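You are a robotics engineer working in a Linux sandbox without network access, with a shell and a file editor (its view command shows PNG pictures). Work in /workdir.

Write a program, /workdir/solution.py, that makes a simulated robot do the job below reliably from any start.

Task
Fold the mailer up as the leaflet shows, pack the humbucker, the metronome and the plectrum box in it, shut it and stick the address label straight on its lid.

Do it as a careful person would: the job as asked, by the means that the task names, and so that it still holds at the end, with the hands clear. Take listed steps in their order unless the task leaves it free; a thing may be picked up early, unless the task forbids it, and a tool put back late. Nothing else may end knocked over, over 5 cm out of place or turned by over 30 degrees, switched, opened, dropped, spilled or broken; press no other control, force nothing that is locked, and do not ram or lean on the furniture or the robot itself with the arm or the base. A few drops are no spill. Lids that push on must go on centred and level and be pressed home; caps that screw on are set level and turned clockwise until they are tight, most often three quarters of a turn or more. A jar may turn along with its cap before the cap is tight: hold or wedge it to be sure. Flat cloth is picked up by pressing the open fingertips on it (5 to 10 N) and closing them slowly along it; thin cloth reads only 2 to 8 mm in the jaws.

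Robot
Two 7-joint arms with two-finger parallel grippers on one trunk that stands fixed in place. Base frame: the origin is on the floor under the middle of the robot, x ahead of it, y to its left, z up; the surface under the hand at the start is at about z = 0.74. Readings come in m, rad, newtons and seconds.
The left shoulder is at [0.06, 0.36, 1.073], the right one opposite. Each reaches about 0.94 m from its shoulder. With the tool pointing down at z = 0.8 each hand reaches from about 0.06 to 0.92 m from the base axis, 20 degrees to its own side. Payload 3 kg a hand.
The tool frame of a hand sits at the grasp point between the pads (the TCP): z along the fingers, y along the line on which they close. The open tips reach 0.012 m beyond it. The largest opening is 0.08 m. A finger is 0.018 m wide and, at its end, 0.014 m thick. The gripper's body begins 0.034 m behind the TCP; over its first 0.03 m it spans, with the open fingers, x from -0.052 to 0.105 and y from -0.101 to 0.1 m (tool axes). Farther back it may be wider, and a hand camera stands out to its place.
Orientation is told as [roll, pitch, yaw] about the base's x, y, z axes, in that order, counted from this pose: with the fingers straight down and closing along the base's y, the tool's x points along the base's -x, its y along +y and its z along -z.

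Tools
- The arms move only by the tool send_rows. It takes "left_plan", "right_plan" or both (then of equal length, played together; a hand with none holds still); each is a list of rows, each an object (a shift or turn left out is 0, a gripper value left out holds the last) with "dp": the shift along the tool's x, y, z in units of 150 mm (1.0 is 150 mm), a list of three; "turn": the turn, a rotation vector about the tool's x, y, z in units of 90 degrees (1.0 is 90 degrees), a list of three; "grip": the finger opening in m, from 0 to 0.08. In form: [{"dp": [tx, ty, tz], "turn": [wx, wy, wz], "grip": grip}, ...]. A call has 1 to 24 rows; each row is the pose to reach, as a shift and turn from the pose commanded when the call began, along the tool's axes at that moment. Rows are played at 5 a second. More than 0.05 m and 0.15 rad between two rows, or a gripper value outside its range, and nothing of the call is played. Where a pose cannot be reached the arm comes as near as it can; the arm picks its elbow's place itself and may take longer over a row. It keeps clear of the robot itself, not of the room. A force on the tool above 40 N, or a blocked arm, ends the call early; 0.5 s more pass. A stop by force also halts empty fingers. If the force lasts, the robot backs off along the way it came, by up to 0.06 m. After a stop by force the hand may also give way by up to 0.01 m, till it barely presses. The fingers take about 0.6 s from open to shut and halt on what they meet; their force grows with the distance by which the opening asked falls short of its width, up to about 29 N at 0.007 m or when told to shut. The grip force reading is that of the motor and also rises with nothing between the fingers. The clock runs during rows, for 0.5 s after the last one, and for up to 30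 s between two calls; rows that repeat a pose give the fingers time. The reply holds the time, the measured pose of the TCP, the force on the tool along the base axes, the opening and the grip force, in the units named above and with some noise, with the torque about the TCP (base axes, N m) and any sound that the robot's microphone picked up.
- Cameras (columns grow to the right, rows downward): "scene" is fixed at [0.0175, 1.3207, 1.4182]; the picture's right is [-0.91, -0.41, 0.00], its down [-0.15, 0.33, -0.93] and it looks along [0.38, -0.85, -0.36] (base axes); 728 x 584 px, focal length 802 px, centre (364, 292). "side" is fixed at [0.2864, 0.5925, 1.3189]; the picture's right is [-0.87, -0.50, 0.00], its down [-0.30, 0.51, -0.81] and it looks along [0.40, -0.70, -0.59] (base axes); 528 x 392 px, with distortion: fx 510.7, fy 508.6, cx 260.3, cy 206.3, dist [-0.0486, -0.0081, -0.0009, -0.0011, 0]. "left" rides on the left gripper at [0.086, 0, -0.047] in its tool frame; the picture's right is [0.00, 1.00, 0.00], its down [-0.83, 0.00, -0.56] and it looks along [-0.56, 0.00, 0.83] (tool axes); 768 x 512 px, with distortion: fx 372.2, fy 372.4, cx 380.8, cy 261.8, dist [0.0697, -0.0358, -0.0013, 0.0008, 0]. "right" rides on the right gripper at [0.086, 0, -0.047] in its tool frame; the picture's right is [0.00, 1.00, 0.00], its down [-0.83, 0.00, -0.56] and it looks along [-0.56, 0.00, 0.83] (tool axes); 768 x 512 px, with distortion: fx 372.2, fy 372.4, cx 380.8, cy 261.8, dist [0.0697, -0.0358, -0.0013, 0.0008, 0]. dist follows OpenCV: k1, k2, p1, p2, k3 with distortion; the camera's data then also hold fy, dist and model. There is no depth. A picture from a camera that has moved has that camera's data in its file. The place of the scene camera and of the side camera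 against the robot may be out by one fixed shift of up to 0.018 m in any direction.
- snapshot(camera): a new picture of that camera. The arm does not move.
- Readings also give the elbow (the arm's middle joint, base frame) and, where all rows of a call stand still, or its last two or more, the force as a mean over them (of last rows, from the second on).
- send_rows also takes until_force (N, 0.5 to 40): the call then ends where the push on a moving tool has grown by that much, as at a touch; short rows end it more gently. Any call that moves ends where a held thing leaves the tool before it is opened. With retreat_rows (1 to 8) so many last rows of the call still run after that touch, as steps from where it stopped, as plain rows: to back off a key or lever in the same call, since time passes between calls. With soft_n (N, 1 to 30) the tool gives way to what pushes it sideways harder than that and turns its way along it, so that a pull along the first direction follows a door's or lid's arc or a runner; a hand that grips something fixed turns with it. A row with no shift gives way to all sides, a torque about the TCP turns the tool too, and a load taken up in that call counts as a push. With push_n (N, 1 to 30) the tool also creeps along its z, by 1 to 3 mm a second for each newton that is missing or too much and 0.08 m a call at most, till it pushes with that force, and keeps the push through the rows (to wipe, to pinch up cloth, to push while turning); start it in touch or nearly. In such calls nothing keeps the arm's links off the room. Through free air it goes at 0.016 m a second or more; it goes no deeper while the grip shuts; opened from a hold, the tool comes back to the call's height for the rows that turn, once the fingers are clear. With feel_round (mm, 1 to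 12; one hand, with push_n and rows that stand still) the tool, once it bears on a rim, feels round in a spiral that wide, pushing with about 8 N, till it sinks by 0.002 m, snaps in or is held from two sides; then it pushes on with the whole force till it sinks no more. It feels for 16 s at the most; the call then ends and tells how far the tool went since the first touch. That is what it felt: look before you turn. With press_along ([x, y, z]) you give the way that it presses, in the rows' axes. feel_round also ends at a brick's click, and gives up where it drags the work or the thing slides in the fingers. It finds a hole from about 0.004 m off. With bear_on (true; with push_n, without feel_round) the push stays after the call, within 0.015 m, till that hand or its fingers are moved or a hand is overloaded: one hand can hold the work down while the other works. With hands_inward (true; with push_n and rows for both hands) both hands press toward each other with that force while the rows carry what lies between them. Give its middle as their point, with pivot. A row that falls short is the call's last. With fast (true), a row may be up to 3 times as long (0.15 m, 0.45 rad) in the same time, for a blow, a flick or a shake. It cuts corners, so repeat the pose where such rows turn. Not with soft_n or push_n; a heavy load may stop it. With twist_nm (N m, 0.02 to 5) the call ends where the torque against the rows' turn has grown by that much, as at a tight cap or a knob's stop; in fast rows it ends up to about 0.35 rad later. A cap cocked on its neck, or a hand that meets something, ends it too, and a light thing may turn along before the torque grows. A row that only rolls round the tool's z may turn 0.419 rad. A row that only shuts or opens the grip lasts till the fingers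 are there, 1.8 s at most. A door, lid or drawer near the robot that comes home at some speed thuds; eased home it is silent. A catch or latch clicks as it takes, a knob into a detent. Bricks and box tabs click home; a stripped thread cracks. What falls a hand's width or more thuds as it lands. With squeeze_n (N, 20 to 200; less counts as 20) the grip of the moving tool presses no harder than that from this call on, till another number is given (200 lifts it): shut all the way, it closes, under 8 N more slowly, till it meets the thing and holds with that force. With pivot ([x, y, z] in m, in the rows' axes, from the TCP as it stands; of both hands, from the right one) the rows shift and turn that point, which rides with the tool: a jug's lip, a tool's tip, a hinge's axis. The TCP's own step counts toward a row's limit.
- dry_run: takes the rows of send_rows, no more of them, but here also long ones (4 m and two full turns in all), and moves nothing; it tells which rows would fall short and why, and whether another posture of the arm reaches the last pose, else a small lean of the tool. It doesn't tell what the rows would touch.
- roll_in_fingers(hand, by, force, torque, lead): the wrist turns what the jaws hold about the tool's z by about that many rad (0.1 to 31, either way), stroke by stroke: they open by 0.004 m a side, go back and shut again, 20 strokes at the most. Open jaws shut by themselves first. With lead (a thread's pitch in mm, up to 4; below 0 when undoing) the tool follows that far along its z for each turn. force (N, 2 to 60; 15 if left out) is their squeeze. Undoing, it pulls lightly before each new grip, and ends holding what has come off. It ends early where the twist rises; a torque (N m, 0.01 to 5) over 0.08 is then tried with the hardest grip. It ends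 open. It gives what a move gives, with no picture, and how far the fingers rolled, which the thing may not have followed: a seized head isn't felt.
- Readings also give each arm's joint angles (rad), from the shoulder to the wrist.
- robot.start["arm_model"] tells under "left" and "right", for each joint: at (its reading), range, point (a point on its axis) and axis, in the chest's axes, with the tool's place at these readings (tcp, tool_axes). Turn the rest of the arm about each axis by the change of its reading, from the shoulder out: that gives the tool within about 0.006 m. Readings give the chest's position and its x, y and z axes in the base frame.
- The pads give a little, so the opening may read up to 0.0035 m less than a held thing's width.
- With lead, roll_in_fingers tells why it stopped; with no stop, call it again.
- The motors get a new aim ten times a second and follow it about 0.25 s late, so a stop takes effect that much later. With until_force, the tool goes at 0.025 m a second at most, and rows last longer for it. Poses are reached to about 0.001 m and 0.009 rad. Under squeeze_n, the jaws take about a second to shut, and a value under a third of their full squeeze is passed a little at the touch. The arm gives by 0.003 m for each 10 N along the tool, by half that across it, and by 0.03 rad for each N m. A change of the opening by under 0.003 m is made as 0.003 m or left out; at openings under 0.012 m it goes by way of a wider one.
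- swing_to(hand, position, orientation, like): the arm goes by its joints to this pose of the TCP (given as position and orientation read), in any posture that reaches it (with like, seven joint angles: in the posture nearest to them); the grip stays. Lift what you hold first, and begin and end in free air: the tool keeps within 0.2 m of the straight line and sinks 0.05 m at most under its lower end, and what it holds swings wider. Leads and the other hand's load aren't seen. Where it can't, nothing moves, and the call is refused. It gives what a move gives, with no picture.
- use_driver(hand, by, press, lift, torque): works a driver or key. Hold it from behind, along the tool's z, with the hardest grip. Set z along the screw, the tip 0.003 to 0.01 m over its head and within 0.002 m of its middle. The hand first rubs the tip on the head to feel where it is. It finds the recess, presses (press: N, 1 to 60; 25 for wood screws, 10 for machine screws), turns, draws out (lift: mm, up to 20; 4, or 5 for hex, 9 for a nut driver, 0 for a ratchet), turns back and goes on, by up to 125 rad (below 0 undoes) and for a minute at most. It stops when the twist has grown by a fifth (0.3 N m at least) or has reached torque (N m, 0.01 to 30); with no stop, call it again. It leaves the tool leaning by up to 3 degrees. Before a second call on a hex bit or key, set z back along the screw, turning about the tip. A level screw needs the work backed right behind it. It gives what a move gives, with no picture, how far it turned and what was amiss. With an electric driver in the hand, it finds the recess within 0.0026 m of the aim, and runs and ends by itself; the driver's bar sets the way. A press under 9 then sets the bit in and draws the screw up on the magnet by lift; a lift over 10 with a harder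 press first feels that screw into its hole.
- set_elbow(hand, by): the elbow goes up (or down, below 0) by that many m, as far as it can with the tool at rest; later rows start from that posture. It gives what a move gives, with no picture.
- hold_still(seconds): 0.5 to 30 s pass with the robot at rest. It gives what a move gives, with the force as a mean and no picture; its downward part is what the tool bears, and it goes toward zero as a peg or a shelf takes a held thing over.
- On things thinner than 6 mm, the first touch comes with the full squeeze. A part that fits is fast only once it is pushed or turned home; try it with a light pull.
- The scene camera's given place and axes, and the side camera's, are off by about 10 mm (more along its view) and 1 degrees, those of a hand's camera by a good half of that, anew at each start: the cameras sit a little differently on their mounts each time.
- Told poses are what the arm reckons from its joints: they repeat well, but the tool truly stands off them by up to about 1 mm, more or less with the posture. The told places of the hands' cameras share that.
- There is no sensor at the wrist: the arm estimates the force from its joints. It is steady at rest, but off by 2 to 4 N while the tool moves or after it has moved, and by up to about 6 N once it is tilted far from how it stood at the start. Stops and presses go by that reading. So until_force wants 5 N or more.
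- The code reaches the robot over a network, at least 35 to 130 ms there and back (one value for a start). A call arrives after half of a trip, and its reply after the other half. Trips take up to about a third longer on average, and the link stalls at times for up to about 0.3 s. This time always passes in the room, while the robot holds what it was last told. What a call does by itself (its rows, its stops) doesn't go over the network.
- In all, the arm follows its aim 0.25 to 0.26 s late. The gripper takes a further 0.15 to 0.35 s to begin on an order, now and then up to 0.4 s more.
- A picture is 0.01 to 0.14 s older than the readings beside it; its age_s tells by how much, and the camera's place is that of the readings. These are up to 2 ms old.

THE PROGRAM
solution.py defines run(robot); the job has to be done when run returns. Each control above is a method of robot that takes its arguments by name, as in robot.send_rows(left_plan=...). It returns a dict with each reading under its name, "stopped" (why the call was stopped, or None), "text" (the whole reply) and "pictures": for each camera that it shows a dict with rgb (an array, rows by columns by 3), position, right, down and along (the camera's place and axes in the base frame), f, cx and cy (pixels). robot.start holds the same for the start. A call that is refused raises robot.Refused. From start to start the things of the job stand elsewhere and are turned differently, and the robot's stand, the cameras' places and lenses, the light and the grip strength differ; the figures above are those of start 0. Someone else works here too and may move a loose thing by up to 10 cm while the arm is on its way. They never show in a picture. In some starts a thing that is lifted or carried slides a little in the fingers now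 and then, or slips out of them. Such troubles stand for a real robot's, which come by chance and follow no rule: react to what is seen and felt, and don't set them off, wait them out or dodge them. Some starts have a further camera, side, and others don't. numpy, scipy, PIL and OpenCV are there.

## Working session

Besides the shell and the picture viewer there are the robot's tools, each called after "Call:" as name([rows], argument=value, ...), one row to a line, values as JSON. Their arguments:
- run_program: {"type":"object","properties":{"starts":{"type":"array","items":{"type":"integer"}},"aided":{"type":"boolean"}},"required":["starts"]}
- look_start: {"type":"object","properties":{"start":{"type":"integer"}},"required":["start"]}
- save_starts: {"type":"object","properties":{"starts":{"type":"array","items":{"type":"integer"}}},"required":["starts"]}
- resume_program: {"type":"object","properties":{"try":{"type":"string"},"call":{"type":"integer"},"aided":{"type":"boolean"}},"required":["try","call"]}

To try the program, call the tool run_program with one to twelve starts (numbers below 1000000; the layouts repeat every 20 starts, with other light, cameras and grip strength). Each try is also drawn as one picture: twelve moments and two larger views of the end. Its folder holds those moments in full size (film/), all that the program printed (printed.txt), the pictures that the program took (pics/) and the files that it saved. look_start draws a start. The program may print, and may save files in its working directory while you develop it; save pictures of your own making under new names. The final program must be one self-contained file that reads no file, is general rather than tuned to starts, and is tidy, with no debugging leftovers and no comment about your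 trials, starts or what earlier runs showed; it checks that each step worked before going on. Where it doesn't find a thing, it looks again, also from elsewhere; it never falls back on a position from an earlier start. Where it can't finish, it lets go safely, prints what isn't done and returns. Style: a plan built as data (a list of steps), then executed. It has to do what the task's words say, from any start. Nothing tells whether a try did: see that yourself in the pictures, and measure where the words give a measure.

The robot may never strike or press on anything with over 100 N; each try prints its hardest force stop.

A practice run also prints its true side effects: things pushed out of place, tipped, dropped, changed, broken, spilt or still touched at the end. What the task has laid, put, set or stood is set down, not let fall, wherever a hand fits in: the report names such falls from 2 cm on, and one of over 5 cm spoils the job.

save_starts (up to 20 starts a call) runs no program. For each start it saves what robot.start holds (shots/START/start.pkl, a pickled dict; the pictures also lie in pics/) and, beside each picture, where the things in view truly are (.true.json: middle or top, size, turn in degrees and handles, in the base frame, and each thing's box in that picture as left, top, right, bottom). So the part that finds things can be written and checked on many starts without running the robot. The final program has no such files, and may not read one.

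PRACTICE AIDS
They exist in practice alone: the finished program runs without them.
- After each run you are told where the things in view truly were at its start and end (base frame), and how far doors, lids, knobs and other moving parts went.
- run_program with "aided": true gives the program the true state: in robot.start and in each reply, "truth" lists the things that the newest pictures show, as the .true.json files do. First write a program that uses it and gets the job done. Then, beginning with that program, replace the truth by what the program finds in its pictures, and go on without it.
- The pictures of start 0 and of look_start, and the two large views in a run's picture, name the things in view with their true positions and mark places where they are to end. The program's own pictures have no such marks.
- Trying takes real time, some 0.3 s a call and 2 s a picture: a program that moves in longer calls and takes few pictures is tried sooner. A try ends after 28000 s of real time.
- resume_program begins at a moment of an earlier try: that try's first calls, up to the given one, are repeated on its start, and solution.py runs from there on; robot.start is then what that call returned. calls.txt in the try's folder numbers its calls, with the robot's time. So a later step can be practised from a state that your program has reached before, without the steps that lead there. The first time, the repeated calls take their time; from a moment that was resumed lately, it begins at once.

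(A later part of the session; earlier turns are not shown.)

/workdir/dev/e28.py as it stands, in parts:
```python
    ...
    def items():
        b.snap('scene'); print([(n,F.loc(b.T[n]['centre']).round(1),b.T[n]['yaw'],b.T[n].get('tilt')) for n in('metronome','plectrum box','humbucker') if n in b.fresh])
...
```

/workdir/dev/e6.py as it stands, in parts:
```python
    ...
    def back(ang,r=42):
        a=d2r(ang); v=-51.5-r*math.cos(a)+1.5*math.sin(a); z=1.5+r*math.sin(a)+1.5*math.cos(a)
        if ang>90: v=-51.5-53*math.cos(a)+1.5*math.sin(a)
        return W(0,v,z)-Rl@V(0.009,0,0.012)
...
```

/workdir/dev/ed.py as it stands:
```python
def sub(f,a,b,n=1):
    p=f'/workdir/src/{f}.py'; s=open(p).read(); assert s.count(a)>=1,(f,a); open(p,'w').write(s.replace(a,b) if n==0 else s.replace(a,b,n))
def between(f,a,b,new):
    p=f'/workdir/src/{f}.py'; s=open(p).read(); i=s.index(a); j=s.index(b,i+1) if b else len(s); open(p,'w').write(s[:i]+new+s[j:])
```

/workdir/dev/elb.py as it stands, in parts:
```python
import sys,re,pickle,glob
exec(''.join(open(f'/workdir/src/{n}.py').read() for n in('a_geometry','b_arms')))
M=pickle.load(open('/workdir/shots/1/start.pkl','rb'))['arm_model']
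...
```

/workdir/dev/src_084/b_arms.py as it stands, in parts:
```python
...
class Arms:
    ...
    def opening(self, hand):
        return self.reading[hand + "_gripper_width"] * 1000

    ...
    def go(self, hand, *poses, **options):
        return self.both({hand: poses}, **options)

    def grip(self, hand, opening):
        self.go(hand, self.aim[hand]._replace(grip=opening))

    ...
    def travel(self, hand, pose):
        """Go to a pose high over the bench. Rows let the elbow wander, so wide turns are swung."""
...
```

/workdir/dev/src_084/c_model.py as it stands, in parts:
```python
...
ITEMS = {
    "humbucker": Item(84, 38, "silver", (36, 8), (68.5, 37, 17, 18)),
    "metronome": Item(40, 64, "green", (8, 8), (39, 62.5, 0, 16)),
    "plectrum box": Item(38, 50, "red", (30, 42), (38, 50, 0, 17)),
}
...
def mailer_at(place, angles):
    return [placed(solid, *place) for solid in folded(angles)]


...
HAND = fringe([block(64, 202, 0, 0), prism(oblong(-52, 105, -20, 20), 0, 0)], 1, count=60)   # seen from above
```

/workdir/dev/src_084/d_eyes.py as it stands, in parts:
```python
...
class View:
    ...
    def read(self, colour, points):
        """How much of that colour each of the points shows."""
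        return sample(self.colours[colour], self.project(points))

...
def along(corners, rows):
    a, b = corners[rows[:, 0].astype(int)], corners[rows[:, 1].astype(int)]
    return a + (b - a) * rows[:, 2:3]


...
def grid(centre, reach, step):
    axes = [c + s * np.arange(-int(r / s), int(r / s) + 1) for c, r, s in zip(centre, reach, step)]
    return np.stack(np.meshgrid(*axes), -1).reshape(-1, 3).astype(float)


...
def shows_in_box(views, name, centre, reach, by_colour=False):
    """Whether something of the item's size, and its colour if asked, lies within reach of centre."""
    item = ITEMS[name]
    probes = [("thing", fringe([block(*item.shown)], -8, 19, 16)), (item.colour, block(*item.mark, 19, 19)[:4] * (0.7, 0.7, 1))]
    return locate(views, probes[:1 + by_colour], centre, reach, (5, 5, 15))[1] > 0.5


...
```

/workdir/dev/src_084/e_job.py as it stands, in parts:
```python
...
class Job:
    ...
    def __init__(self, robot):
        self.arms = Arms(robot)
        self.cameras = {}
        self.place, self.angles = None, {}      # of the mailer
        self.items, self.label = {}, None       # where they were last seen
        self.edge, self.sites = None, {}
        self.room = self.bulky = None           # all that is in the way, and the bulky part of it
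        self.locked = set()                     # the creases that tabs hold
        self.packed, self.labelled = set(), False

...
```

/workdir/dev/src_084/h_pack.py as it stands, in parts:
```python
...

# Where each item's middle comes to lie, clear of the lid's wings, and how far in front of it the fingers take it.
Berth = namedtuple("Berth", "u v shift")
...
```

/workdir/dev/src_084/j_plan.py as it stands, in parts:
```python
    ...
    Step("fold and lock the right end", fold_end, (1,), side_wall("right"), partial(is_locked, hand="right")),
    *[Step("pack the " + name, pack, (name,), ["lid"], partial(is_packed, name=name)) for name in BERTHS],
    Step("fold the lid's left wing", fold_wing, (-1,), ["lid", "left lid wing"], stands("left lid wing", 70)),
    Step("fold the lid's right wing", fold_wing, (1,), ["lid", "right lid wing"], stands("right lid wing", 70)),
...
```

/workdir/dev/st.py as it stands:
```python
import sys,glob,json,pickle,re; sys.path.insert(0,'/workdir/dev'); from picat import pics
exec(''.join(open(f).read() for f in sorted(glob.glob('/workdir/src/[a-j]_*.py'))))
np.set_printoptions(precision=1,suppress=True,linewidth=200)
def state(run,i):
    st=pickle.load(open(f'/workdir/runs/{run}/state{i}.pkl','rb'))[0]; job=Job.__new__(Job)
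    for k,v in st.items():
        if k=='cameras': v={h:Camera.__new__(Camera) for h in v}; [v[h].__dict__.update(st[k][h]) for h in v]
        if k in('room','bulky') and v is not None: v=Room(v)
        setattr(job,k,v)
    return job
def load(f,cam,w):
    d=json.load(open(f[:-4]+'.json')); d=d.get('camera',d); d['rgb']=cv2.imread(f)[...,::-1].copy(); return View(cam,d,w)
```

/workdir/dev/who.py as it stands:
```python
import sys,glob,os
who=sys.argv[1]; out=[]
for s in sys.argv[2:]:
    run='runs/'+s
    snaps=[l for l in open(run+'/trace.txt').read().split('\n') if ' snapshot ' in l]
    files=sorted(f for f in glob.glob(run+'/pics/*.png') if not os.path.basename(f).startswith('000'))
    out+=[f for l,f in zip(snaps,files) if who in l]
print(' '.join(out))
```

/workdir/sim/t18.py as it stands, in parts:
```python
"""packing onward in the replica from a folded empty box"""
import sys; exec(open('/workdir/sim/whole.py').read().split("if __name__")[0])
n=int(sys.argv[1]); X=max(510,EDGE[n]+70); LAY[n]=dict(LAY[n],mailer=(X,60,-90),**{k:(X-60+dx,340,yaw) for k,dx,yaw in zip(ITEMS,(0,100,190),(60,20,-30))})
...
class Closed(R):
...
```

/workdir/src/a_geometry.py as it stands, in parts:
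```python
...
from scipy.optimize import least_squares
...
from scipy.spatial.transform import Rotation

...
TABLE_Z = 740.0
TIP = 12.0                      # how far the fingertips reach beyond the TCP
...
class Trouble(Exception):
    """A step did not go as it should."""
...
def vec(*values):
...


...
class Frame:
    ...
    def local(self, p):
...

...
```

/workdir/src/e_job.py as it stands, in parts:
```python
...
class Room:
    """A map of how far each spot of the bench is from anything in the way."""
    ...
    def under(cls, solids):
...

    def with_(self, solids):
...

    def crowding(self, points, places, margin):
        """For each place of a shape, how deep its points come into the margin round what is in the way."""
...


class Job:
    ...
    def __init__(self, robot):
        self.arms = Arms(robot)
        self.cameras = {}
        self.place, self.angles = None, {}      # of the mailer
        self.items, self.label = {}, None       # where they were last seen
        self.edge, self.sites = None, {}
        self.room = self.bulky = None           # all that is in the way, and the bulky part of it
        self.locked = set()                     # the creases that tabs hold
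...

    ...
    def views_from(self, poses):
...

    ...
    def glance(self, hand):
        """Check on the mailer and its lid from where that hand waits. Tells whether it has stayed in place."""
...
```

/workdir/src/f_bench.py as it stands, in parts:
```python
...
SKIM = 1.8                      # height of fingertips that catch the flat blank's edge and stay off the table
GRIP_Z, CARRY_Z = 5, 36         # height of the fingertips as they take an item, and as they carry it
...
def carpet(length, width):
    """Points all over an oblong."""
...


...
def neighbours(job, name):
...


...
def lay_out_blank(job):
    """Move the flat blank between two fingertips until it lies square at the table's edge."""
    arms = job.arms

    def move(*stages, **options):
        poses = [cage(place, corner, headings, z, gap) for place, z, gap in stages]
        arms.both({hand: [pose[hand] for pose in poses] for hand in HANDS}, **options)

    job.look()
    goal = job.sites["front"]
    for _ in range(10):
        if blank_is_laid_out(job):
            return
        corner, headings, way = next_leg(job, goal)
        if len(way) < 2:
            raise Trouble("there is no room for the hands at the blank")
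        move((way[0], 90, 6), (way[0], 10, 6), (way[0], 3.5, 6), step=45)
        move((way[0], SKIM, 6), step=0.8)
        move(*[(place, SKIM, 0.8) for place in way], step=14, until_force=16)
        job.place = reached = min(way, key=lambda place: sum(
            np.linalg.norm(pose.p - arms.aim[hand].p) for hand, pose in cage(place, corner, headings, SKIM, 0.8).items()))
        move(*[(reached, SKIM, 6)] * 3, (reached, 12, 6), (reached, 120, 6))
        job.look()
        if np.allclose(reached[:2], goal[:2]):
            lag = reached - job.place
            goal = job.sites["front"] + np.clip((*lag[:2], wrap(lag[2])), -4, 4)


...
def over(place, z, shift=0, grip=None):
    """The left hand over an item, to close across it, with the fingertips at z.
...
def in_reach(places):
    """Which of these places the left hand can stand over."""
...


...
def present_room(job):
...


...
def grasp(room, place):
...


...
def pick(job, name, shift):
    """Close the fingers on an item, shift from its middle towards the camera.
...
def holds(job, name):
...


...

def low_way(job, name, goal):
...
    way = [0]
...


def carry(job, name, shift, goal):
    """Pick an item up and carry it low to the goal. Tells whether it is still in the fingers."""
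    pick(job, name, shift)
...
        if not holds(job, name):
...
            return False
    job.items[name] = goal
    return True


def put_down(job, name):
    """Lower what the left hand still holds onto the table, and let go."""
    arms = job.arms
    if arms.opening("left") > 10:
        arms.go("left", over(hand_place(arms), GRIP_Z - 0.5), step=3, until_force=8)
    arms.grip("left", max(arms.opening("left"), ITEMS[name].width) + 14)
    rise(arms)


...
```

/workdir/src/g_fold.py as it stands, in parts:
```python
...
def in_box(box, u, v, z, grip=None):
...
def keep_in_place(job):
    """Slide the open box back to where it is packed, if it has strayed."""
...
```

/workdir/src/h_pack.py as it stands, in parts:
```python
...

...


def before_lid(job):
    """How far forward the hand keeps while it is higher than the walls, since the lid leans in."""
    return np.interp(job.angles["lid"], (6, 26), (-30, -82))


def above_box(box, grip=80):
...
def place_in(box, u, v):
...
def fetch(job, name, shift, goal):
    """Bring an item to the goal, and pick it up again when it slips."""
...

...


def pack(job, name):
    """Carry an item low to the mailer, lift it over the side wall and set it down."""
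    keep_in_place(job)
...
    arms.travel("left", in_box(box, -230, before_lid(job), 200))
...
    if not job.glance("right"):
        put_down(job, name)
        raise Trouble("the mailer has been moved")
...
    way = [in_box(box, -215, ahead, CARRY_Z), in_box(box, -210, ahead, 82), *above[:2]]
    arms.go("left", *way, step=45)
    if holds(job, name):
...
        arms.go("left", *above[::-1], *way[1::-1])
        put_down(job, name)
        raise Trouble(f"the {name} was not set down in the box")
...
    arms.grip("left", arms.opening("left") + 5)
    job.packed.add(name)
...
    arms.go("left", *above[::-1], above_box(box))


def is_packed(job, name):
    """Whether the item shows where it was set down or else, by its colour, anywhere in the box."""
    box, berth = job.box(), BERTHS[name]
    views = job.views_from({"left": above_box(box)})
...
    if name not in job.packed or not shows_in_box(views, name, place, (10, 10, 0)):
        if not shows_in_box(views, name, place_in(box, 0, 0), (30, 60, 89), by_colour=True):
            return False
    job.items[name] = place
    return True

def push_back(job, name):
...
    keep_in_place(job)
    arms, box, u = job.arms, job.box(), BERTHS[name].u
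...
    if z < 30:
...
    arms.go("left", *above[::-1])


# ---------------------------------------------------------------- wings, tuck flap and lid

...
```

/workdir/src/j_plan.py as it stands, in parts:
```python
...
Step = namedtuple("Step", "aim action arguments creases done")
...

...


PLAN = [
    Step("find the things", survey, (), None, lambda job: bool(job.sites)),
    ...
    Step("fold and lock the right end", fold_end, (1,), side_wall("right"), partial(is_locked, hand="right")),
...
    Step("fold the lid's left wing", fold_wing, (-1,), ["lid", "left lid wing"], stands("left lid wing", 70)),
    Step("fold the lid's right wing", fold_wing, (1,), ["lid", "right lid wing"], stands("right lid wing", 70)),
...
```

```bash
cd /workdir && cat > /tmp/e1.py <<'EOF'
exec(open('dev/ed.py').read())
sub('a_geometry', "from scipy.spatial.transform import Rotation", "from scipy.sparse import csr_matrix\nfrom scipy.sparse.csgraph import dijkstra\nfrom scipy.spatial import cKDTree\nfrom scipy.spatial.transform import Rotation")
between('f_bench', 'def low_way', 'def put_down', '''def low_way(job, name, goal):
    """The item's way to the goal that keeps it and the hand clearest: the cheapest path through a grid of places."""
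    start, step, mailer = job.items[name], vec(20, 20, 15), mailer_at(job.place, job.angles)
    places = np.vstack([start, goal, grid((start + goal) / 2, np.abs(start - goal) / 2 + (140, 140, 90), step)])
    walls, lid = ([solid for solid in mailer if solid[:, 2].max() > TABLE_Z + z] for z in (20, 70))
    hands = places + (0, 0, 180)
    cost = (job.bulky.crowding(HAND, hands, 10) / 2 + Room(Room.under(lid)).crowding(HAND, hands, 30) ** 2
            + job.bulky.with_(walls).crowding(carpet(70, 90), places, 15) ** 2
            + Room(Room.under(neighbours(job, name))).crowding(carpet(*ITEMS[name][:2]), places, 10)
            + np.maximum(job.edge + 40 - places[:, 0], 0) + 200 * ~in_reach(places))
    a, b = cKDTree(places / step).query_pairs(1.8, output_type="ndarray").T
    lengths = (np.linalg.norm(places[a] - places[b], axis=1) + 1) * (1 + (cost[a] + cost[b]) / 20)
    towards_goal = dijkstra(csr_matrix((lengths, (a, b)), (len(places),) * 2), False, 1, True)[1]
    way = [0]
    while way[-1] != 1:
        way.append(towards_goal[way[-1]])
    return places[way]


def carry(job, name, shift, goal):
    """Pick an item up and carry it low to the goal. Tells whether it is still in the fingers."""
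    pick(job, name, shift)
    way = low_way(job, name, goal)
    for leg in [way[:1], *np.array_split(way[1:], math.ceil(len(way) / 8))]:
        job.arms.go("left", *[over(place, CARRY_Z, shift) for place in leg])
        if not holds(job, name):
            job.items[name] = leg[len(leg) // 2]
            return False
    job.items[name] = goal
    return True


''')
between('h_pack', '# Where each item', 'def before_lid', '''# Where the hand comes down with each item (u, v), clear of the lid's wings, the v at which it lets go, and how far
# in front of the item's middle the fingers take it. The open lid lets the hand go no farther back.
Berth = namedtuple("Berth", "u v stand shift")
BERTHS = {"humbucker": Berth(-41.5, -6, -6, 8), "metronome": Berth(27.5, -6, -6, 9), "plectrum box": Berth(28, -22, -16, 0)}


''')
between('h_pack', 'def push_back', '# ---------------------------------------------------------------- wings', '''def height_in(box, arms):
    return box.local(arms.aim["left"].p)[2] - TIP


def pack(job, name):
    """Carry an item low to the mailer, lift it over the side wall and set it down."""
    keep_in_place(job)
    arms, box, berth = job.arms, job.box(), BERTHS[name]
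    arms.travel("left", in_box(box, -230, before_lid(job), 200))
    fetch(job, name, berth.shift, place_in(box, -215, berth.shift + before_lid(job)))
    if not job.glance("right"):
        put_down(job, name)
        raise Trouble("the mailer has been moved")
    ahead = before_lid(job)
    above = [in_box(box, berth.u, min(berth.v, v), z) for v, z in ((ahead, 82), (-12, 72), (-11, 60))]
    way = [in_box(box, -215, ahead, CARRY_Z), in_box(box, -210, ahead, 82), *above[:2]]
    arms.go("left", *way, step=45)
    if holds(job, name):
        arms.go("left", above[2], in_box(box, berth.u, berth.v, 11), step=5, until_force=8)
    z = height_in(box, arms)
    if z > 20 or not holds(job, name):
        arms.go("left", *above[::-1], *way[1::-1])
        put_down(job, name)
        raise Trouble(f"the {name} was not set down in the box")
    arms.go("left", in_box(box, berth.u, berth.stand, z), step=3)
    arms.grip("left", arms.opening("left") + 5)
    job.packed.add(name)
    arms.go("left", in_box(box, berth.u, berth.stand - 1, z + 15), step=5)
    arms.go("left", *above[::-1], above_box(box))


def is_packed(job, name):
    """Whether the item shows where it was set down or else, by its colour, anywhere in the box."""
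    box, berth = job.box(), BERTHS[name]
    views = job.views_from({"left": above_box(box)})
    place = place_in(box, berth.u, berth.stand + berth.shift)
    if name not in job.packed or not shows_in_box(views, name, place, (10, 10, 0)):
        if not shows_in_box(views, name, place_in(box, 0, 0), (30, 60, 89), by_colour=True):
            return False
    job.items[name] = place
    return True


def push_back(job, name):
    """Come down behind the front wall and push the item to the back wall. Fingertips that land on it drag it along."""
    keep_in_place(job)
    arms, box, u = job.arms, job.box(), BERTHS[name].u
    above = [above_box(box, 30), in_box(box, u, min(before_lid(job), -34.5), 82), in_box(box, u, -34.5, 66)]
    arms.travel("left", above[0])
    arms.go("left", *above[1:])
    job.pushed_back = not arms.go("left", in_box(box, u, -34.5, 13), step=5, until_force=8)
    z = height_in(box, arms)
    if z < 30:
        arms.go("left", in_box(box, u, -3, z), step=4)
        arms.go("left", in_box(box, u, -13, z + 2), in_box(box, u, -13, 60))
    arms.go("left", *above[::-1])


''')
sub('e_job', 'self.packed, self.labelled = set(), False', 'self.packed, self.pushed_back, self.labelled = set(), False, False')
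sub('j_plan', '''    *[Step("pack the " + name, pack, (name,), ["lid"], partial(is_packed, name=name)) for name in BERTHS],
''', '''    packing("humbucker"),
    packing("metronome"),
    Step("push the metronome to the back", push_back, ("metronome",), ["lid"], lambda job: job.pushed_back),
    packing("plectrum box"),
''')
sub('j_plan', '''PLAN = [''', '''def packing(name):
    return Step("pack the " + name, pack, (name,), ["lid"], partial(is_packed, name=name))


PLAN = [''')
EOF
python /tmp/e1.py && cat > /tmp/t1.py <<'EOF'
exec(open('dev/st.py').read())
import time
for run,i,name in [('084_start205',10,'metronome'),('084_start205',9,'humbucker'),('084_start201',10,'metronome'),('084_start208',11,'plectrum box'),('084_start210',10,'metronome'),('084_start216',9,'humbucker')]:
    job=state(run,i); box=job.box(); b=BERTHS[name]
    job.items[name]=grasp(present_room(job),job.items[name])
    goal=place_in(box,-215,b.shift+before_lid(job)); t=time.time()
    way=low_way(job,name,goal)
    lid=Room(Room.under([s for s in mailer_at(job.place,job.angles) if s[:,2].max()>TABLE_Z+70]))
    print(run,name,job.place,len(way),round(time.time()-t,2)); print(way.T); print(lid.crowding(HAND,way+(0,0,180),30)); print(job.bulky.crowding(HAND,way+(0,0,180),10))
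EOF
python /tmp/t1.py
```

```text
084_start205 metronome [505.7  59.6 -90.1] 13 0.1
[[659.6 652.3 632.3 612.3 592.3 572.3 552.3 532.3 512.3 492.3 492.3 472.3 485. ]
 [219.6 227.1 247.1 267.1 267.1 267.1 287.1 287.1 307.1 307.1 307.1 287.1 274.6]
 [ -7.1 -18.6  -3.6  11.4  26.4  41.4  56.4  56.4  56.4  41.4  26.4  11.4  -0.1]]
[6.5 0.  0.  0.  0.  4.9 0.  0.  0.  1.8 0.  0.9 0. ]
[ 0.   7.5 28.6 43.  30.3  0.7 15.8  1.7  0.   0.   0.   0.   0. ]
084_start205 humbucker [505.4  59.6 -90. ] 17 0.12
[[ 721.1  702.3  682.3  662.3  642.3  622.3  602.3  582.3  562.3  542.3  522.3  502.3  482.3  482.3  482.3  482.3  483.5]
 [ 270.   252.3  252.3  252.3  252.3  252.3  272.3  272.3  272.3  272.3  272.3  272.3  252.3  252.3  252.3  272.3  274.6]
 [ -98.4 -109.2 -124.2 -124.2 -124.2 -109.2  -94.2  -79.2  -79.2  -79.2  -79.2  -79.2  -64.2  -49.2  -34.2  -19.2   -0. ]]
[0. 0. 0. 0. 0. 0. 0. 0. 0. 0. 0. 0. 0. 0. 0. 0. 0.]
[ 0.   0.  10.2 10.2 25.  34.6 46.9 32.9 16.2  0.   0.   0.   0.   0.   0.   0.   0. ]
084_start201 metronome [520.9  60.3 -90.5] 11 0.06
[[710.2 686.1 666.1 646.1 626.1 606.1 586.1 566.1 546.1 526.1 501.9]
 [240.  257.8 277.8 297.8 317.8 317.8 317.8 297.8 297.8 277.8 275.5]
 [ -7.7 -19.1 -19.1 -34.1 -34.1 -34.1 -34.1 -34.1 -34.1 -19.1  -0.5]]
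[0.  0.  0.  0.  0.  0.5 0.  0.  0.  0.  0. ]
[0. 0. 0. 0. 0. 0. 0. 0. 0. 0. 0.]
084_start208 plectrum box [510.8  57.6 -90.2] 7 0.08
[[558.2 539.8 519.8 499.8 499.8 499.8 481.4]
 [349.4 331.1 311.1 291.1 291.1 291.1 272.7]
 [-97.4 -78.8 -63.8 -48.8 -33.8 -18.8  -0.2]]
[0. 0. 0. 0. 0. 0. 0.]
[0. 0. 0. 0. 0. 0. 0.]
084_start210 metronome [511.6  62.3 -90.7] 7 0.08
[[500.  496.6 496.6 496.6 496.6 496.6 493.2]
 [399.9 378.7 358.7 338.7 318.7 298.7 277.5]
 [-97.5 -79.1 -64.1 -49.1 -34.1 -19.1  -0.7]]
[0. 0. 0. 0. 0. 0. 0.]
[0. 0. 0. 0. 0. 0. 0.]
084_start216 humbucker [511.1  62.1 -90.3] 7 0.05
[[379.9 395.  415.  435.  455.  475.  490.1]
 [330.8 324.  304.  284.  284.  284.  277.2]
 [ 14.5   7.1   7.1   7.1   7.1   7.1  -0.3]]
[0. 0. 0. 0. 0. 0. 0.]
[0. 0. 0. 0. 0. 0. 0.]
```

```bash
cd /workdir && python - <<'EOF'
exec(open('dev/ed.py').read())
sub('f_bench','''        move(*[(place, SKIM, 0.8) for place in way], step=14, until_force=16)
''','''        with suppress(Trouble):         # however the leg ends, the next one starts from there
            move(*[(place, SKIM, 0.8) for place in way], step=14, until_force=16)
''')
EOF
cat sim/whole.py | head -70; (python sim/t18.py 5 12 > /tmp/t18_5.txt 2>&1; python sim/t18.py 1 12 > /tmp/t18_1.txt 2>&1) &
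sleep 1; for s in 201 203 206 208 210 216; do echo "## $s"; grep -n "peel_label\|lay_label" runs/084_start$s/trace.txt | sed 's/ L p.* R p/ R p/; s/ q\[[^]]*\]//g; s/  */ /g' | cut -c1-170 | grep -v snapshot | head -40; done
```

```text
"""whole job in the local replica with fake vision: whole.py layout [first step] [last step]"""
import sys,time,pickle,glob; sys.path.insert(0,'/workdir/sim'); import lsim,kin,mujoco
exec(''.join(open(f).read() for f in sorted(glob.glob('/workdir/src/[a-j]_*.py'))))
np.set_printoptions(precision=1,suppress=True,linewidth=200)
LAY=pickle.load(open('/workdir/sim/layouts.pkl','rb'))
LAY={n:{k:(v[0],v[1],v[2]+90) if k in('metronome','plectrum box') else v for k,v in LAY[n].items()} for n in range(20)}
EDGE=[450,450,350,300,400,250,350,300,400,350,350,250,350,350,450,250,300,450,250,250]
WALL=[.535,.525,.62,.545,.58,.64,.555,.585,.585,.52,.54,.545,.58,.54,.53,.535,.585,.595,.515,.555]
LEAF=[(910,150,910,-250),(870,150,850,-250),(850,100,830,-280),(740,240,720,-190),(870,110,870,-310),(710,120,730,-310),(810,270,750,-150),(690,160,730,-260),(870,120,790,-290),(820,130,800,-290),(820,110,820,-300),(710,60,700,-330),(780,160,760,-260),(800,180,800,-230),(850,280,950,-130),(720,120,640,-310),(750,160,780,-270),(850,50,940,-350),(720,260,720,-150),(680,270,700,-150)]
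LEAD={2:345,5:345,16:345,4:400,7:400,8:400,11:400,12:350}
def obstacles(n):
    e=EDGE[n]; x0,y0,x1,y1=LEAF[n]; yaw=bearing((x1-x0,y1-y0)); ly=LEAD.get(n,450)
    O={'leaflet':placed(np.array([(u,v,z) for u in(-210,210) for v,z in((0,0),(193,0),(96,265))],float),(x0+x1)/2,(y0+y1)/2,yaw),
       'leads':prism(oblong(e+40,e+260,ly,ly+12),740,752),'pedboard':prism(oblong(e+320,e+500,ly-15,ly+250),740,750),'pedals':prism(oblong(e+340,e+480,ly+5,ly+250),740,802),'wall':prism(oblong(0,1100,-WALL[n]*1000-50,-WALL[n]*1000),740,1600)}
    return O
import traceback
ODD={}
def watch(odd,arm):
    who=[f.name for f in traceback.extract_stack() if f.filename=='<string>' and f.name not in('both','go','call','grip','wait','carry_out','views_from')]; who=who[-1] if who[-1:]!=['swing'] and who else '/'.join(who[-2:])
    for k,v in odd.items(): k=who+' '+'+'.join(k); ODD[k]=max(ODD.get(k,0),float(v))
    for k,v in arm.items():
        if k!='apart' or v<.185: ODD[who+' '+k]=min(ODD.get(who+' '+k,9),v)
def world(n):
    global r,L,N,O
    N=n; L=LAY[n]; O=obstacles(n); lsim.EXTRA=''; A=''
    m=lambda k:(L[k][0]/1000,L[k][1]/1000,L[k][2])
    build0=getattr(lsim,'build0',lsim.build); lsim.build0=build0
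    def build(*a):
        x=build0(*a)
        return x.replace('</asset>',''.join(lsim.mesh(k,v) for k,v in O.items())+'</asset>').replace('</worldbody>',''.join(f'<geom name="{k}" type="mesh" mesh="{k}"/>' for k in O)+'</worldbody>')
    lsim.build=build
    r=lsim.Robot(m('mailer'),EDGE[n]/1000,{k:m(k) for k in ITEMS},m('feeder'),watch=watch); return r
rng=np.random.default_rng(0)
def true(name):
    t=next(t for t in r.truth() if t['name']==name); return vec(t['centre'][0]*1000,t['centre'][1]*1000,t['yaw'])
def true_angles(): return {t['name'][7:]:t['now'] for t in r.truth() if 'now' in t}
class FakeView:
    def read(s,colour,points):
        return np.ones(points.shape[:2]) if colour=='seen' else 1.0-Room.under(list(O.values()))
def fake_view(job,hand): job.cameras[hand]=None; return FakeView()
Job.view=fake_view
noise=lambda s:rng.normal(0,1,3)*(s,s,s/3)
find_mailer=lambda *a:true('mailer')
calibrate=lambda *a:(true('mailer')+noise(.6),.9)
fit_mailer=lambda v,p,angles,c:(true('mailer')+noise(.6),{k:true_angles().get(k,0) for k in angles},.9)
def find_item(v,name,centre,reach):
    p=true(name)+noise(1); return p if (np.abs(p[:2]-centre)<=vec(*reach)+8).all() else None
shows_in_box=lambda *a,**k:True
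find_feeder=lambda *a:vec(*L['address label'])
find_label=lambda v,centre,*a:vec(*centre)
label_in_hand=lambda job,spot:vec(spot.x,spot.y,spot.yaw)
find_edge=lambda v:EDGE[N]
def state():
    a=true_angles(); return f"t={r.d.time:.0f} {true('mailer')} "+' '.join(f"{''.join(w[0] for w in k.split())}{v:.0f}" for k,v in a.items() if v>3)+' | '+' '.join(str(true(k)) for k in ITEMS)
SWEPT={}; NOW=[None]
def record():
    glide=lsim.Robot.glide
    def g(s,*a,**k):
        out=glide(s,*a,**k); p=true('mailer'); F=Frame(*p[:2],-90)
        for i,n in enumerate(s.gn):
            if ':' in n:
                v=s.hull(i)[0]*1000
                if v[:,2].min()<830: 
                    w=np.vstack([v]+[v*t+np.roll(v,k,0)*(1-t) for k in(1,2,4) for t in(.25,.5,.75)]); SWEPT.setdefault(NOW[0],[]).append(F.local(w[w[:,2]<830]))
        return out
    lsim.Robot.glide=g
def play(job,first,last):
    for i,step in list(enumerate(PLAN))[first:last+1]:
        NOW[0]=step.aim; print('==',i,step.aim,flush=True); ok=carry_out(job,step); print('   ',ok,state(),flush=True); odd=[f'{k} {v}' for k,v in ODD.items() if not(0<v<1 and '+' in k) and 'wall top+' not in k]; odd and print('    !!','; '.join(odd)); ODD.clear()
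        if not ok: return False
## 201
551:551 send_rows stick_label/peel_label t=945.5 R p[ 661.9 -302.7 821.4] F[-1.5 1.9 1.1] w80.0 
552:552 send_rows stick_label/peel_label t=948.3 R p[ 678.2 -308.5 847.1] F[-2.1 1.9 -0.4] w80.0 
553:553 send_rows stick_label/peel_label t=952.4 R p[ 648.5 -295.5 838.4] F[-1.4 4.1 4.1] w0.3 
554:554 send_rows stick_label/peel_label t=955.8 R p[ 645.1 -305.5 849.1] F[-1.3 2.1 -1.1] w0.3 
555:555 send_rows stick_label/peel_label t=958.6 R p[ 671.8 -305.9 886.4] F[-1.5 1. -0.8] w0.3 
556:556 send_rows stick_label/peel_label t=960.0 R p[ 657.2 -241. 930.1] F[-1.1 1.2 -0.2] w0.3 
558:558 send_rows stick_label/lay_label/travel t=962.8 R p[ 657.2 -240.7 930.2] F[-0.7 2.3 1. ] w0.3 
559:559 send_rows stick_label/lay_label t=965.9 R p[520.5 75.9 933.7] F[-1.4 1.2 0. ] w0.3 
560:560 send_rows stick_label/lay_label t=971.3 R p[504.5 76.5 824.7] F[-0.6 1.4 0.9] w0.3 
561:561 send_rows stick_label/lay_label t=973.1 R p[514.1 75.4 814.8] F[-2. 0.3 0.1] w0.3 
562:562 hold_still stick_label/lay_label/label_in_hand/label_in_hand/wait t=974.2 R p[514.4 75.5 815. ] F[-1.9 0. 0.2] w0.3 
564:564 send_rows stick_label/lay_label/tack t=976.0 R p[514.2 75.9 812.7] F[-1.5 0. 1.2] w0.3 stopped in row 5 (right hand): the force on the tool changed by as much as 
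565:565 send_rows stick_label/lay_label t=979.0 R p[524.1 75. 816.8] F[-0.6 2.9 3.8] w20.4 
566:566 send_rows stick_label/lay_label/tack t=980.5 R p[524.5 75.6 815.7] F[-1.7 1.3 2.4] w20.1 stopped in row 4 (right hand): the force on the tool changed by as much a
567:567 send_rows stick_label/lay_label t=983.3 R p[506.4 76.6 820.7] F[2.7 2.1 3.9] w60.0 
568:568 send_rows stick_label/lay_label t=985.0 R p[504.7 76.5 838.9] F[-1.5 0.9 -0.3] w59.6 
569:569 send_rows stick_label/lay_label t=987.1 R p[504.6 76.2 948.4] F[-1.4 1.7 0. ] w59.6 
570:570 swing_to stick_label/lay_label/travel/swing t=990.5 R p[ 517.6 -137.3 981.7] F[-0.7 1.5 -0.5] w59.6 
571:571 hold_still stick_label/lay_label/travel/swing/wait t=991.7 R p[ 517.6 -137.3 981.7] F[-0.7 1.4 -0.3] w59.6 
572:572 send_rows stick_label/lay_label/travel/swing t=993.0 R p[ 517.9 -138.2 982.7] F[-0.4 2.1 -1.3] w79.6 
## 203
565:565 send_rows stick_label/peel_label t=927.8 R p[ 459.8 -313.1 820.7] F[-0.4 -0.4 0.3] w80.0 
566:566 send_rows stick_label/peel_label t=930.5 R p[ 478.2 -315.1 846.5] F[-0.1 -0.6 -1.8] w80.0 
567:567 send_rows stick_label/peel_label t=934.5 R p[ 446. -311.7 835.6] F[ 0.1 -1. -0.6] w0.3 
568:568 send_rows stick_label/peel_label t=937.8 R p[ 446.1 -319.6 848.6] F[ 1.5 -1.4 -2.3] w0.3 
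569:569 send_rows stick_label/peel_label t=940.4 R p[ 471.9 -314.5 885.9] F[-1.7 -0.5 -2.6] w0.3 
570:570 send_rows stick_label/peel_label t=941.7 R p[ 499.8 -252.2 929.8] F[ 0.7 -2.4 -0.5] w0.3 
572:572 send_rows stick_label/lay_label/travel t=943.5 R p[ 499.8 -252.7 929.6] F[-0.2 -0.8 -1.6] w0.3 
573:573 send_rows stick_label/lay_label t=946.4 R p[507.9 76.3 934.2] F[-1.4 -1.3 -2.3] w0.3 
574:574 send_rows stick_label/lay_label t=951.8 R p[491.4 76.3 825.3] F[-1.2 -1.5 -1.3] w0.3 
575:575 send_rows stick_label/lay_label t=953.5 R p[500.5 76.1 816.3] F[ 0.7 -4. -0.5] w0.3 
576:576 hold_still stick_label/lay_label/label_in_hand/label_in_hand/wait t=954.5 R p[500.5 76.2 816.2] F[ 1.3 -2.6 1.1] w0.3 
578:578 send_rows stick_label/lay_label/tack t=956.0 R p[500.2 76.4 815.4] F[ 0.3 -1.4 -1.9] w0.3 stopped in row 4 (right hand): the force on the tool changed by as much 
579:579 send_rows stick_label/lay_label t=959.0 R p[511.9 75.6 816.4] F[-0.5 -2.2 4.5] w20.2 
580:580 send_rows stick_label/lay_label/tack t=960.5 R p[512.3 76.3 815.7] F[ 0. -1.6 3.6] w20.2 stopped in row 5 (right hand): the force on the tool changed by as much a
581:581 send_rows stick_label/lay_label t=963.2 R p[494. 76.5 820.8] F[ 4.7 -0.8 4.6] w60.1 
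582:582 send_rows stick_label/lay_label t=964.8 R p[492.8 75.7 838.8] F[ 0.1 0.2 -3.7] w59.8 
583:583 send_rows stick_label/lay_label t=966.1 R p[493.6 75. 948.8] F[0.1 0.2 0.7] w59.8 
584:584 swing_to stick_label/lay_label/travel/swing t=968.6 R p[ 505.3 -138.4 982.4] F[-0.9 0.5 -1.4] w59.8 
585:585 hold_still stick_label/lay_label/travel/swing/wait t=969.9 R p[ 505.4 -138. 982.3] F[-0.6 0. -1.1] w59.8 
586:586 send_rows stick_label/lay_label/travel/swing t=971.1 R p[ 505.4 -138. 982.3] F[ 0.2 -0.8 -2.2] w79.8 
## 206
567:567 send_rows stick_label/peel_label t=981.5 R p[ 472.6 -380.8 821. ] F[-1.3 1.8 0.2] w79.7 
568:568 send_rows stick_label/peel_label t=984.2 R p[ 487.8 -372.9 846.4] F[-0.3 2.1 -1.8] w79.7 
569:569 send_rows stick_label/peel_label t=987.8 R p[ 461. -386. 838.2] F[-3.1 1.9 3.3] w0.3 stopped in row 15 (right hand): the force on the tool passed its limit at 40 
603:603 send_rows stick_label/peel_label t=1034.5 R p[ 476.6 -378.6 820.9] F[-0.2 1.9 0. ] w79.7 
604:604 send_rows stick_label/peel_label t=1037.3 R p[ 493. -372.5 847. ] F[-0.5 1.2 -1. ] w79.7 
605:605 send_rows stick_label/peel_label t=1041.5 R p[ 463.9 -383.2 837.4] F[-0.8 1.4 3.3] w0.3 
606:606 send_rows stick_label/peel_label t=1044.9 R p[ 466.1 -390.7 848.6] F[ 0.2 0.6 -2.1] w0.3 
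607:607 send_rows stick_label/peel_label t=1047.5 R p[ 487.4 -374.8 886.5] F[-1.1 1.5 -1.8] w0.3 
608:608 send_rows stick_label/peel_label t=1048.7 R p[ 499.5 -320.4 930.4] F[ 0.4 1.3 -2.1] w0.3 
610:610 send_rows stick_label/lay_label/travel t=1051.4 R p[ 499.7 -320.4 930.6] F[ 0. 0.5 -0.4] w0.0 
611:611 send_rows stick_label/lay_label t=1054.8 R p[512.2 72.2 936.2] F[-0.7 1. -1. ] w0.0 
612:612 send_rows stick_label/lay_label t=1060.2 R p[496.7 73.5 827.8] F[-0.5 2.2 -1.3] w0.3 
613:613 send_rows stick_label/lay_label t=1062.0 R p[505.2 72.5 817.8] F[0.6 0.5 0.2] w0.0 
614:614 hold_still stick_label/lay_label/label_in_hand/label_in_hand/wait t=1063.1 R p[505.4 72.4 817.7] F[ 0.5 0.2 -0.1] w0.3 
616:616 send_rows stick_label/lay_label t=1067.6 R p[498.3 72.6 865.2] F[-0.5 4.1 -1.7] w0.0 
617:617 send_rows stick_label/lay_label t=1071.8 R p[507.7 77.3 817.6] F[-1.2 0.2 -0.6] w0.0 
618:618 hold_still stick_label/lay_label/label_in_hand/label_in_hand/wait t=1072.9 R p[507.9 77.9 817.5] F[-0.9 0.8 -1.4] w0.0 
620:620 send_rows stick_label/lay_label/tack t=1074.3 R p[508. 78. 817.4] F[-1.3 1.3 -0.3] w0.3 stopped in row 3 (right hand): the force on the tool changed by as much as
621:621 send_rows stick_label/lay_label t=1077.3 R p[516.2 76.3 816.1] F[-0.5 -0.3 1.9] w20.1 
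622:622 send_rows stick_label/lay_label/tack t=1078.7 R p[516.4 76.5 816.1] F[ 0.1 -1.2 0.9] w20.1 stopped in row 4 (right hand): the force on the tool changed by as much
623:623 send_rows stick_label/lay_label t=1081.5 R p[499.3 77.9 821.1] F[3.8 0.4 2.3] w59.8 
624:624 send_rows stick_label/lay_label t=1083.1 R p[497.6 78.1 838.9] F[ 0.8 0.3 -0.2] w59.5 
625:625 send_rows stick_label/lay_label t=1084.5 R p[497.8 77.6 949.1] F[ 0.7 0.1 -0.9] w59.5 
626:626 swing_to stick_label/lay_label/travel/swing t=1087.1 R p[ 511.3 -141.5 981.8] F[-0.4 1. -1.2] w59.5 
627:627 hold_still stick_label/lay_label/travel/swing/wait t=1088.2 R p[ 511.2 -141.5 981.6] F[-0.5 0.9 -1. ] w59.5 
628:628 send_rows stick_label/lay_label/travel/swing t=1089.5 R p[ 511.5 -142. 982. ] F[ 1. 1.7 -0.6] w79.7 
## 208
604:604 send_rows stick_label/peel_label t=1004.1 R p[ 480.4 -424.9 820.1] F[-0.6 0.3 3.8] w79.9 
605:605 send_rows stick_label/peel_label t=1006.9 R p[ 494.7 -415.9 846.7] F[-0.5 -0.4 2.9] w79.9 
606:606 send_rows stick_label/peel_label t=1010.3 R p[ 471.3 -430.2 839.9] F[-2.3 -0.4 11.8] w0.0 stopped in row 14 (right hand): the force on the tool passed its limit a
640:640 send_rows stick_label/peel_label t=1057.1 R p[ 485.3 -421.1 821.4] F[-0.3 -0.7 2.1] w79.9 
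641:641 send_rows stick_label/peel_label t=1059.9 R p[ 500. -411.7 846.9] F[ 0.2 -0.6 2.6] w79.9 
642:642 send_rows stick_label/peel_label t=1063.4 R p[ 473.3 -429.6 840.3] F[-3.8 -0.6 5.3] w0.0 stopped in row 15 (right hand): the force on the tool passed its limit at
676:676 send_rows stick_label/peel_label t=1110.5 R p[ 484.6 -421. 821.6] F[-0.8 0. 2.6] w79.9 
677:677 send_rows stick_label/peel_label t=1113.3 R p[ 499.2 -411. 847.2] F[-0.6 -0.3 1.7] w79.9 
678:678 send_rows stick_label/peel_label t=1117.2 R p[ 473.2 -428.3 840.2] F[-1.6 -1.8 12.1] w0.0 
679:679 send_rows stick_label/peel_label t=1120.6 R p[ 476.9 -435. 848.4] F[-1.1 0.4 2. ] w0.0 
680:680 send_rows stick_label/peel_label t=1123.2 R p[ 494.1 -414.5 886.4] F[ 0.3 -1.5 2.2] w0.0 
681:681 send_rows stick_label/peel_label t=1124.4 R p[ 500. -362.5 929.9] F[-0.4 -1.2 2.7] w0.0 
683:683 send_rows stick_label/lay_label/travel t=1127.2 R p[ 500. -363. 929.9] F[-0.5 -1.4 2.7] w0.0 
684:684 send_rows stick_label/lay_label t=1130.9 R p[510.7 74. 933.9] F[-0.1 -1.5 2.5] w0.0 
685:685 send_rows stick_label/lay_label t=1136.3 R p[495.3 74.2 825.9] F[ 0.9 -0.9 3.8] w0.0 
686:686 send_rows stick_label/lay_label t=1138.1 R p[505.4 74.1 817.7] F[ 0.6 -3.3 9. ] w0.0 
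687:687 hold_still stick_label/lay_label/label_in_hand/label_in_hand/wait t=1139.2 R p[505.2 74.2 817.7] F[ 1.9 -2.9 8. ] w0.0 
689:689 send_rows stick_label/lay_label/tack t=1140.5 R p[505.2 74.4 817.6] F[ 0.4 -2.4 4.9] w0.0 stopped in row 3 (right hand): the force on the tool changed by as much 
690:690 send_rows stick_label/lay_label t=1143.5 R p[514.1 73.7 816. ] F[ 0.1 -2.8 6.4] w20.2 
691:691 send_rows stick_label/lay_label/tack t=1145.0 R p[514.3 73.9 815.9] F[-1.4 -2.9 6.7] w19.8 stopped in row 4 (right hand): the force on the tool changed by as much
692:692 send_rows stick_label/lay_label t=1147.8 R p[495.9 73.3 820.9] F[ 3.1 -0.9 7.4] w59.8 
693:693 send_rows stick_label/lay_label t=1149.3 R p[495.4 73.4 838.4] F[ 0.3 -1.4 2.3] w59.4 
694:694 send_rows stick_label/lay_label t=1150.7 R p[494.4 74.2 948.9] F[ 0. -1.3 1.9] w59.4 
695:695 swing_to stick_label/lay_label/travel/swing t=1153.2 R p[ 511. -140.3 982.4] F[-1.2 1. 1.6] w59.4 
696:696 hold_still stick_label/lay_label/travel/swing/wait t=1154.3 R p[ 511.1 -140.2 982.3] F[-1. 1. 1.4] w59.4 
697:697 send_rows stick_label/lay_label/travel/swing t=1155.6 R p[ 511.1 -140. 982.3] F[-0.4 0.2 1.6] w79.6 
## 210
632:632 send_rows stick_label/peel_label t=1060.2 R p[ 622.7 -330.6 820.3] F[1.1 0.3 0.2] w80.0 
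633:633 send_rows stick_label/peel_label t=1062.9 R p[ 639.7 -324.3 846.4] F[-0.5 -1.2 -1.6] w80.0 
634:634 send_rows stick_label/peel_label t=1066.9 R p[ 609.5 -335.6 837.9] F[ 0.9 -1.8 5.9] w0.3 
635:635 send_rows stick_label/peel_label t=1070.3 R p[ 611.8 -342.1 847.9] F[ 2. 0.1 -2.2] w0.3 
636:636 send_rows stick_label/peel_label t=1073.8 R p[ 631.8 -326.6 885.2] F[ 3.3 0.8 -2.7] w0.3 
637:637 send_rows stick_label/peel_label t=1075.0 R p[ 618. -272.1 929.3] F[ 1.2 -1.2 -1.6] w0.3 
639:639 send_rows stick_label/lay_label/travel t=1077.7 R p[ 618. -272.2 929.4] F[ 0.8 -0.5 -1.2] w0.3 
640:640 send_rows stick_label/lay_label t=1081.0 R p[513.9 74.1 934.6] F[ 3.8 -0.7 -2.3] w0.3 
641:641 send_rows stick_label/lay_label t=1086.4 R p[498.6 74.2 826.1] F[2.9 0.9 0.7] w0.3 
642:642 send_rows stick_label/lay_label t=1088.2 R p[508.3 74.8 817.9] F[ 0.1 -1.8 4.2] w0.3 
643:643 hold_still stick_label/lay_label/label_in_hand/label_in_hand/wait t=1089.3 R p[508.2 74.8 817.9] F[-0.1 -1.8 4.1] w0.3 
645:645 send_rows stick_label/lay_label t=1093.7 R p[500. 74.7 863.1] F[ 1.8 1. -3. ] w0.3 
646:646 send_rows stick_label/lay_label t=1097.9 R p[510.1 78.5 818.1] F[-0.8 -1.4 5. ] w0.3 
647:647 hold_still stick_label/lay_label/label_in_hand/label_in_hand/wait t=1099.0 R p[510.3 78.7 818. ] F[-0.8 -0.7 4.8] w0.3 
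649:649 send_rows stick_label/lay_label/tack t=1100.5 R p[510.3 78.7 818. ] F[ 1.5 0.3 -1.1] w0.3 stopped in row 4 (right hand): the force on the tool changed by as much 
650:650 send_rows stick_label/lay_label t=1103.5 R p[520.7 77.5 816. ] F[ 1.7 -0.7 1.8] w20.0 
651:651 send_rows stick_label/lay_label/tack t=1105.0 R p[521. 77.7 815.9] F[2.3 0.9 1.6] w20.0 stopped in row 4 (right hand): the force on the tool changed by as much as
652:652 send_rows stick_label/lay_label t=1107.8 R p[503. 80.1 821.3] F[6. 0.4 3.6] w60.5 
653:653 send_rows stick_label/lay_label t=1109.4 R p[500.8 79.5 839.1] F[ 2. 0.5 -2.1] w60.2 
654:654 send_rows stick_label/lay_label t=1110.8 R p[501.5 79.4 948.9] F[ 2.7 2.3 -3.4] w60.2 
655:655 swing_to stick_label/lay_label/travel/swing t=1113.4 R p[ 514.5 -139.8 981.9] F[2. 1.2 0.2] w60.2 
656:656 hold_still stick_label/lay_label/travel/swing/wait t=1114.5 R p[ 514.7 -139.4 981.6] F[2. 1.2 0. ] w60.2 
657:657 send_rows stick_label/lay_label/travel/swing t=1115.8 R p[ 515.7 -138.9 981.6] F[1.5 0.5 0.3] w80.0 
## 216
652:652 send_rows stick_label/peel_label t=1114.9 R p[ 428. -242. 820.3] F[-0.5 2.3 -1.4] w79.7 
653:653 send_rows stick_label/peel_label t=1117.7 R p[ 445.1 -241.9 846.7] F[ 0. 0.6 -1.5] w79.7 
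654:654 send_rows stick_label/peel_label t=1121.6 R p[ 413.2 -241.4 839.7] F[-2.8 -4.2 17.7] w0.1 
655:655 send_rows stick_label/peel_label t=1125.0 R p[ 413.6 -249.4 848.1] F[ 0. 0.5 -0.9] w0.3 
656:656 send_rows stick_label/peel_label t=1127.6 R p[ 438.9 -241.3 886. ] F[0.4 1.3 0.1] w0.1 
657:657 send_rows stick_label/peel_label t=1129.0 R p[ 500. -181.6 929.6] F[-0.8 1.6 -1.2] w0.1 
659:659 send_rows stick_label/lay_label/travel t=1131.5 R p[ 499.9 -181.5 929.6] F[ 0.3 1.3 -1.6] w0.1 
660:660 send_rows stick_label/lay_label t=1133.9 R p[509.8 76.4 933.9] F[ 0.2 1.6 -0.8] w0.1 
661:661 send_rows stick_label/lay_label t=1139.4 R p[494.6 76.6 825.4] F[-0.4 0.8 0.1] w0.1 
662:662 send_rows stick_label/lay_label t=1141.2 R p[503.7 76.5 815.8] F[ 0.2 -0.2 3. ] w0.3 
663:663 hold_still stick_label/lay_label/label_in_hand/label_in_hand/wait t=1142.3 R p[503.6 76.5 815.8] F[0.3 0.3 3.4] w0.3 
665:665 send_rows stick_label/lay_label/tack t=1143.9 R p[503. 77.1 814.4] F[0.2 1.3 0.3] w0.3 stopped in row 5 (right hand): the force on the tool changed by as much as 
666:666 send_rows stick_label/lay_label t=1146.9 R p[514.6 75.1 816.3] F[1.5 1.7 2. ] w20.4 
667:667 send_rows stick_label/lay_label/tack t=1148.3 R p[514.7 75.3 814.8] F[-0.4 1.4 2.6] w19.9 stopped in row 4 (right hand): the force on the tool changed by as much 
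668:668 send_rows stick_label/lay_label t=1151.1 R p[497. 76.7 820. ] F[3.1 0.8 3. ] w59.8 
669:669 send_rows stick_label/lay_label t=1152.7 R p[495.8 75.7 838.1] F[ 1.3 2.2 -0.5] w59.6 
670:670 send_rows stick_label/lay_label t=1154.1 R p[495.8 75.6 947.7] F[ 0.8 1.2 -0.8] w59.6 
671:671 swing_to stick_label/lay_label/travel/swing t=1156.6 R p[ 509.4 -137.6 982.1] F[ 0. -0.4 0. ] w59.6 
672:672 hold_still stick_label/lay_label/travel/swing/wait t=1157.7 R p[ 509.4 -137.4 982. ] F[ 0. -0.9 -0.2] w59.6 
673:673 send_rows stick_label/lay_label/travel/swing t=1158.9 R p[ 509.4 -137.4 982. ] F[ 0. -0.7 -0.3] w79.7 
```

```bash
cd /workdir && python dev/who.py label_in_hand 084_start201 084_start208 084_start210 084_start216 | tee /tmp/l.txt; python - <<'EOF'
import cv2,re,numpy as np
fs=re.findall(r'\S+\.png',open('/tmp/l.txt').read())
ims=[cv2.resize(cv2.imread(f)[180:512,170:600],None,fx=1.4,fy=1.4,interpolation=cv2.INTER_CUBIC) for f in fs[:4]]
cv2.imwrite('/tmp/m.png',np.vstack([np.hstack(ims[:2]),np.hstack(ims[2:4])]))
EOF
```

```text
runs/084_start201/pics/618_right.png runs/084_start208/pics/745_right.png runs/084_start210/pics/702_right.png runs/084_start210/pics/706_right.png runs/084_start216/pics/723_right.png
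```

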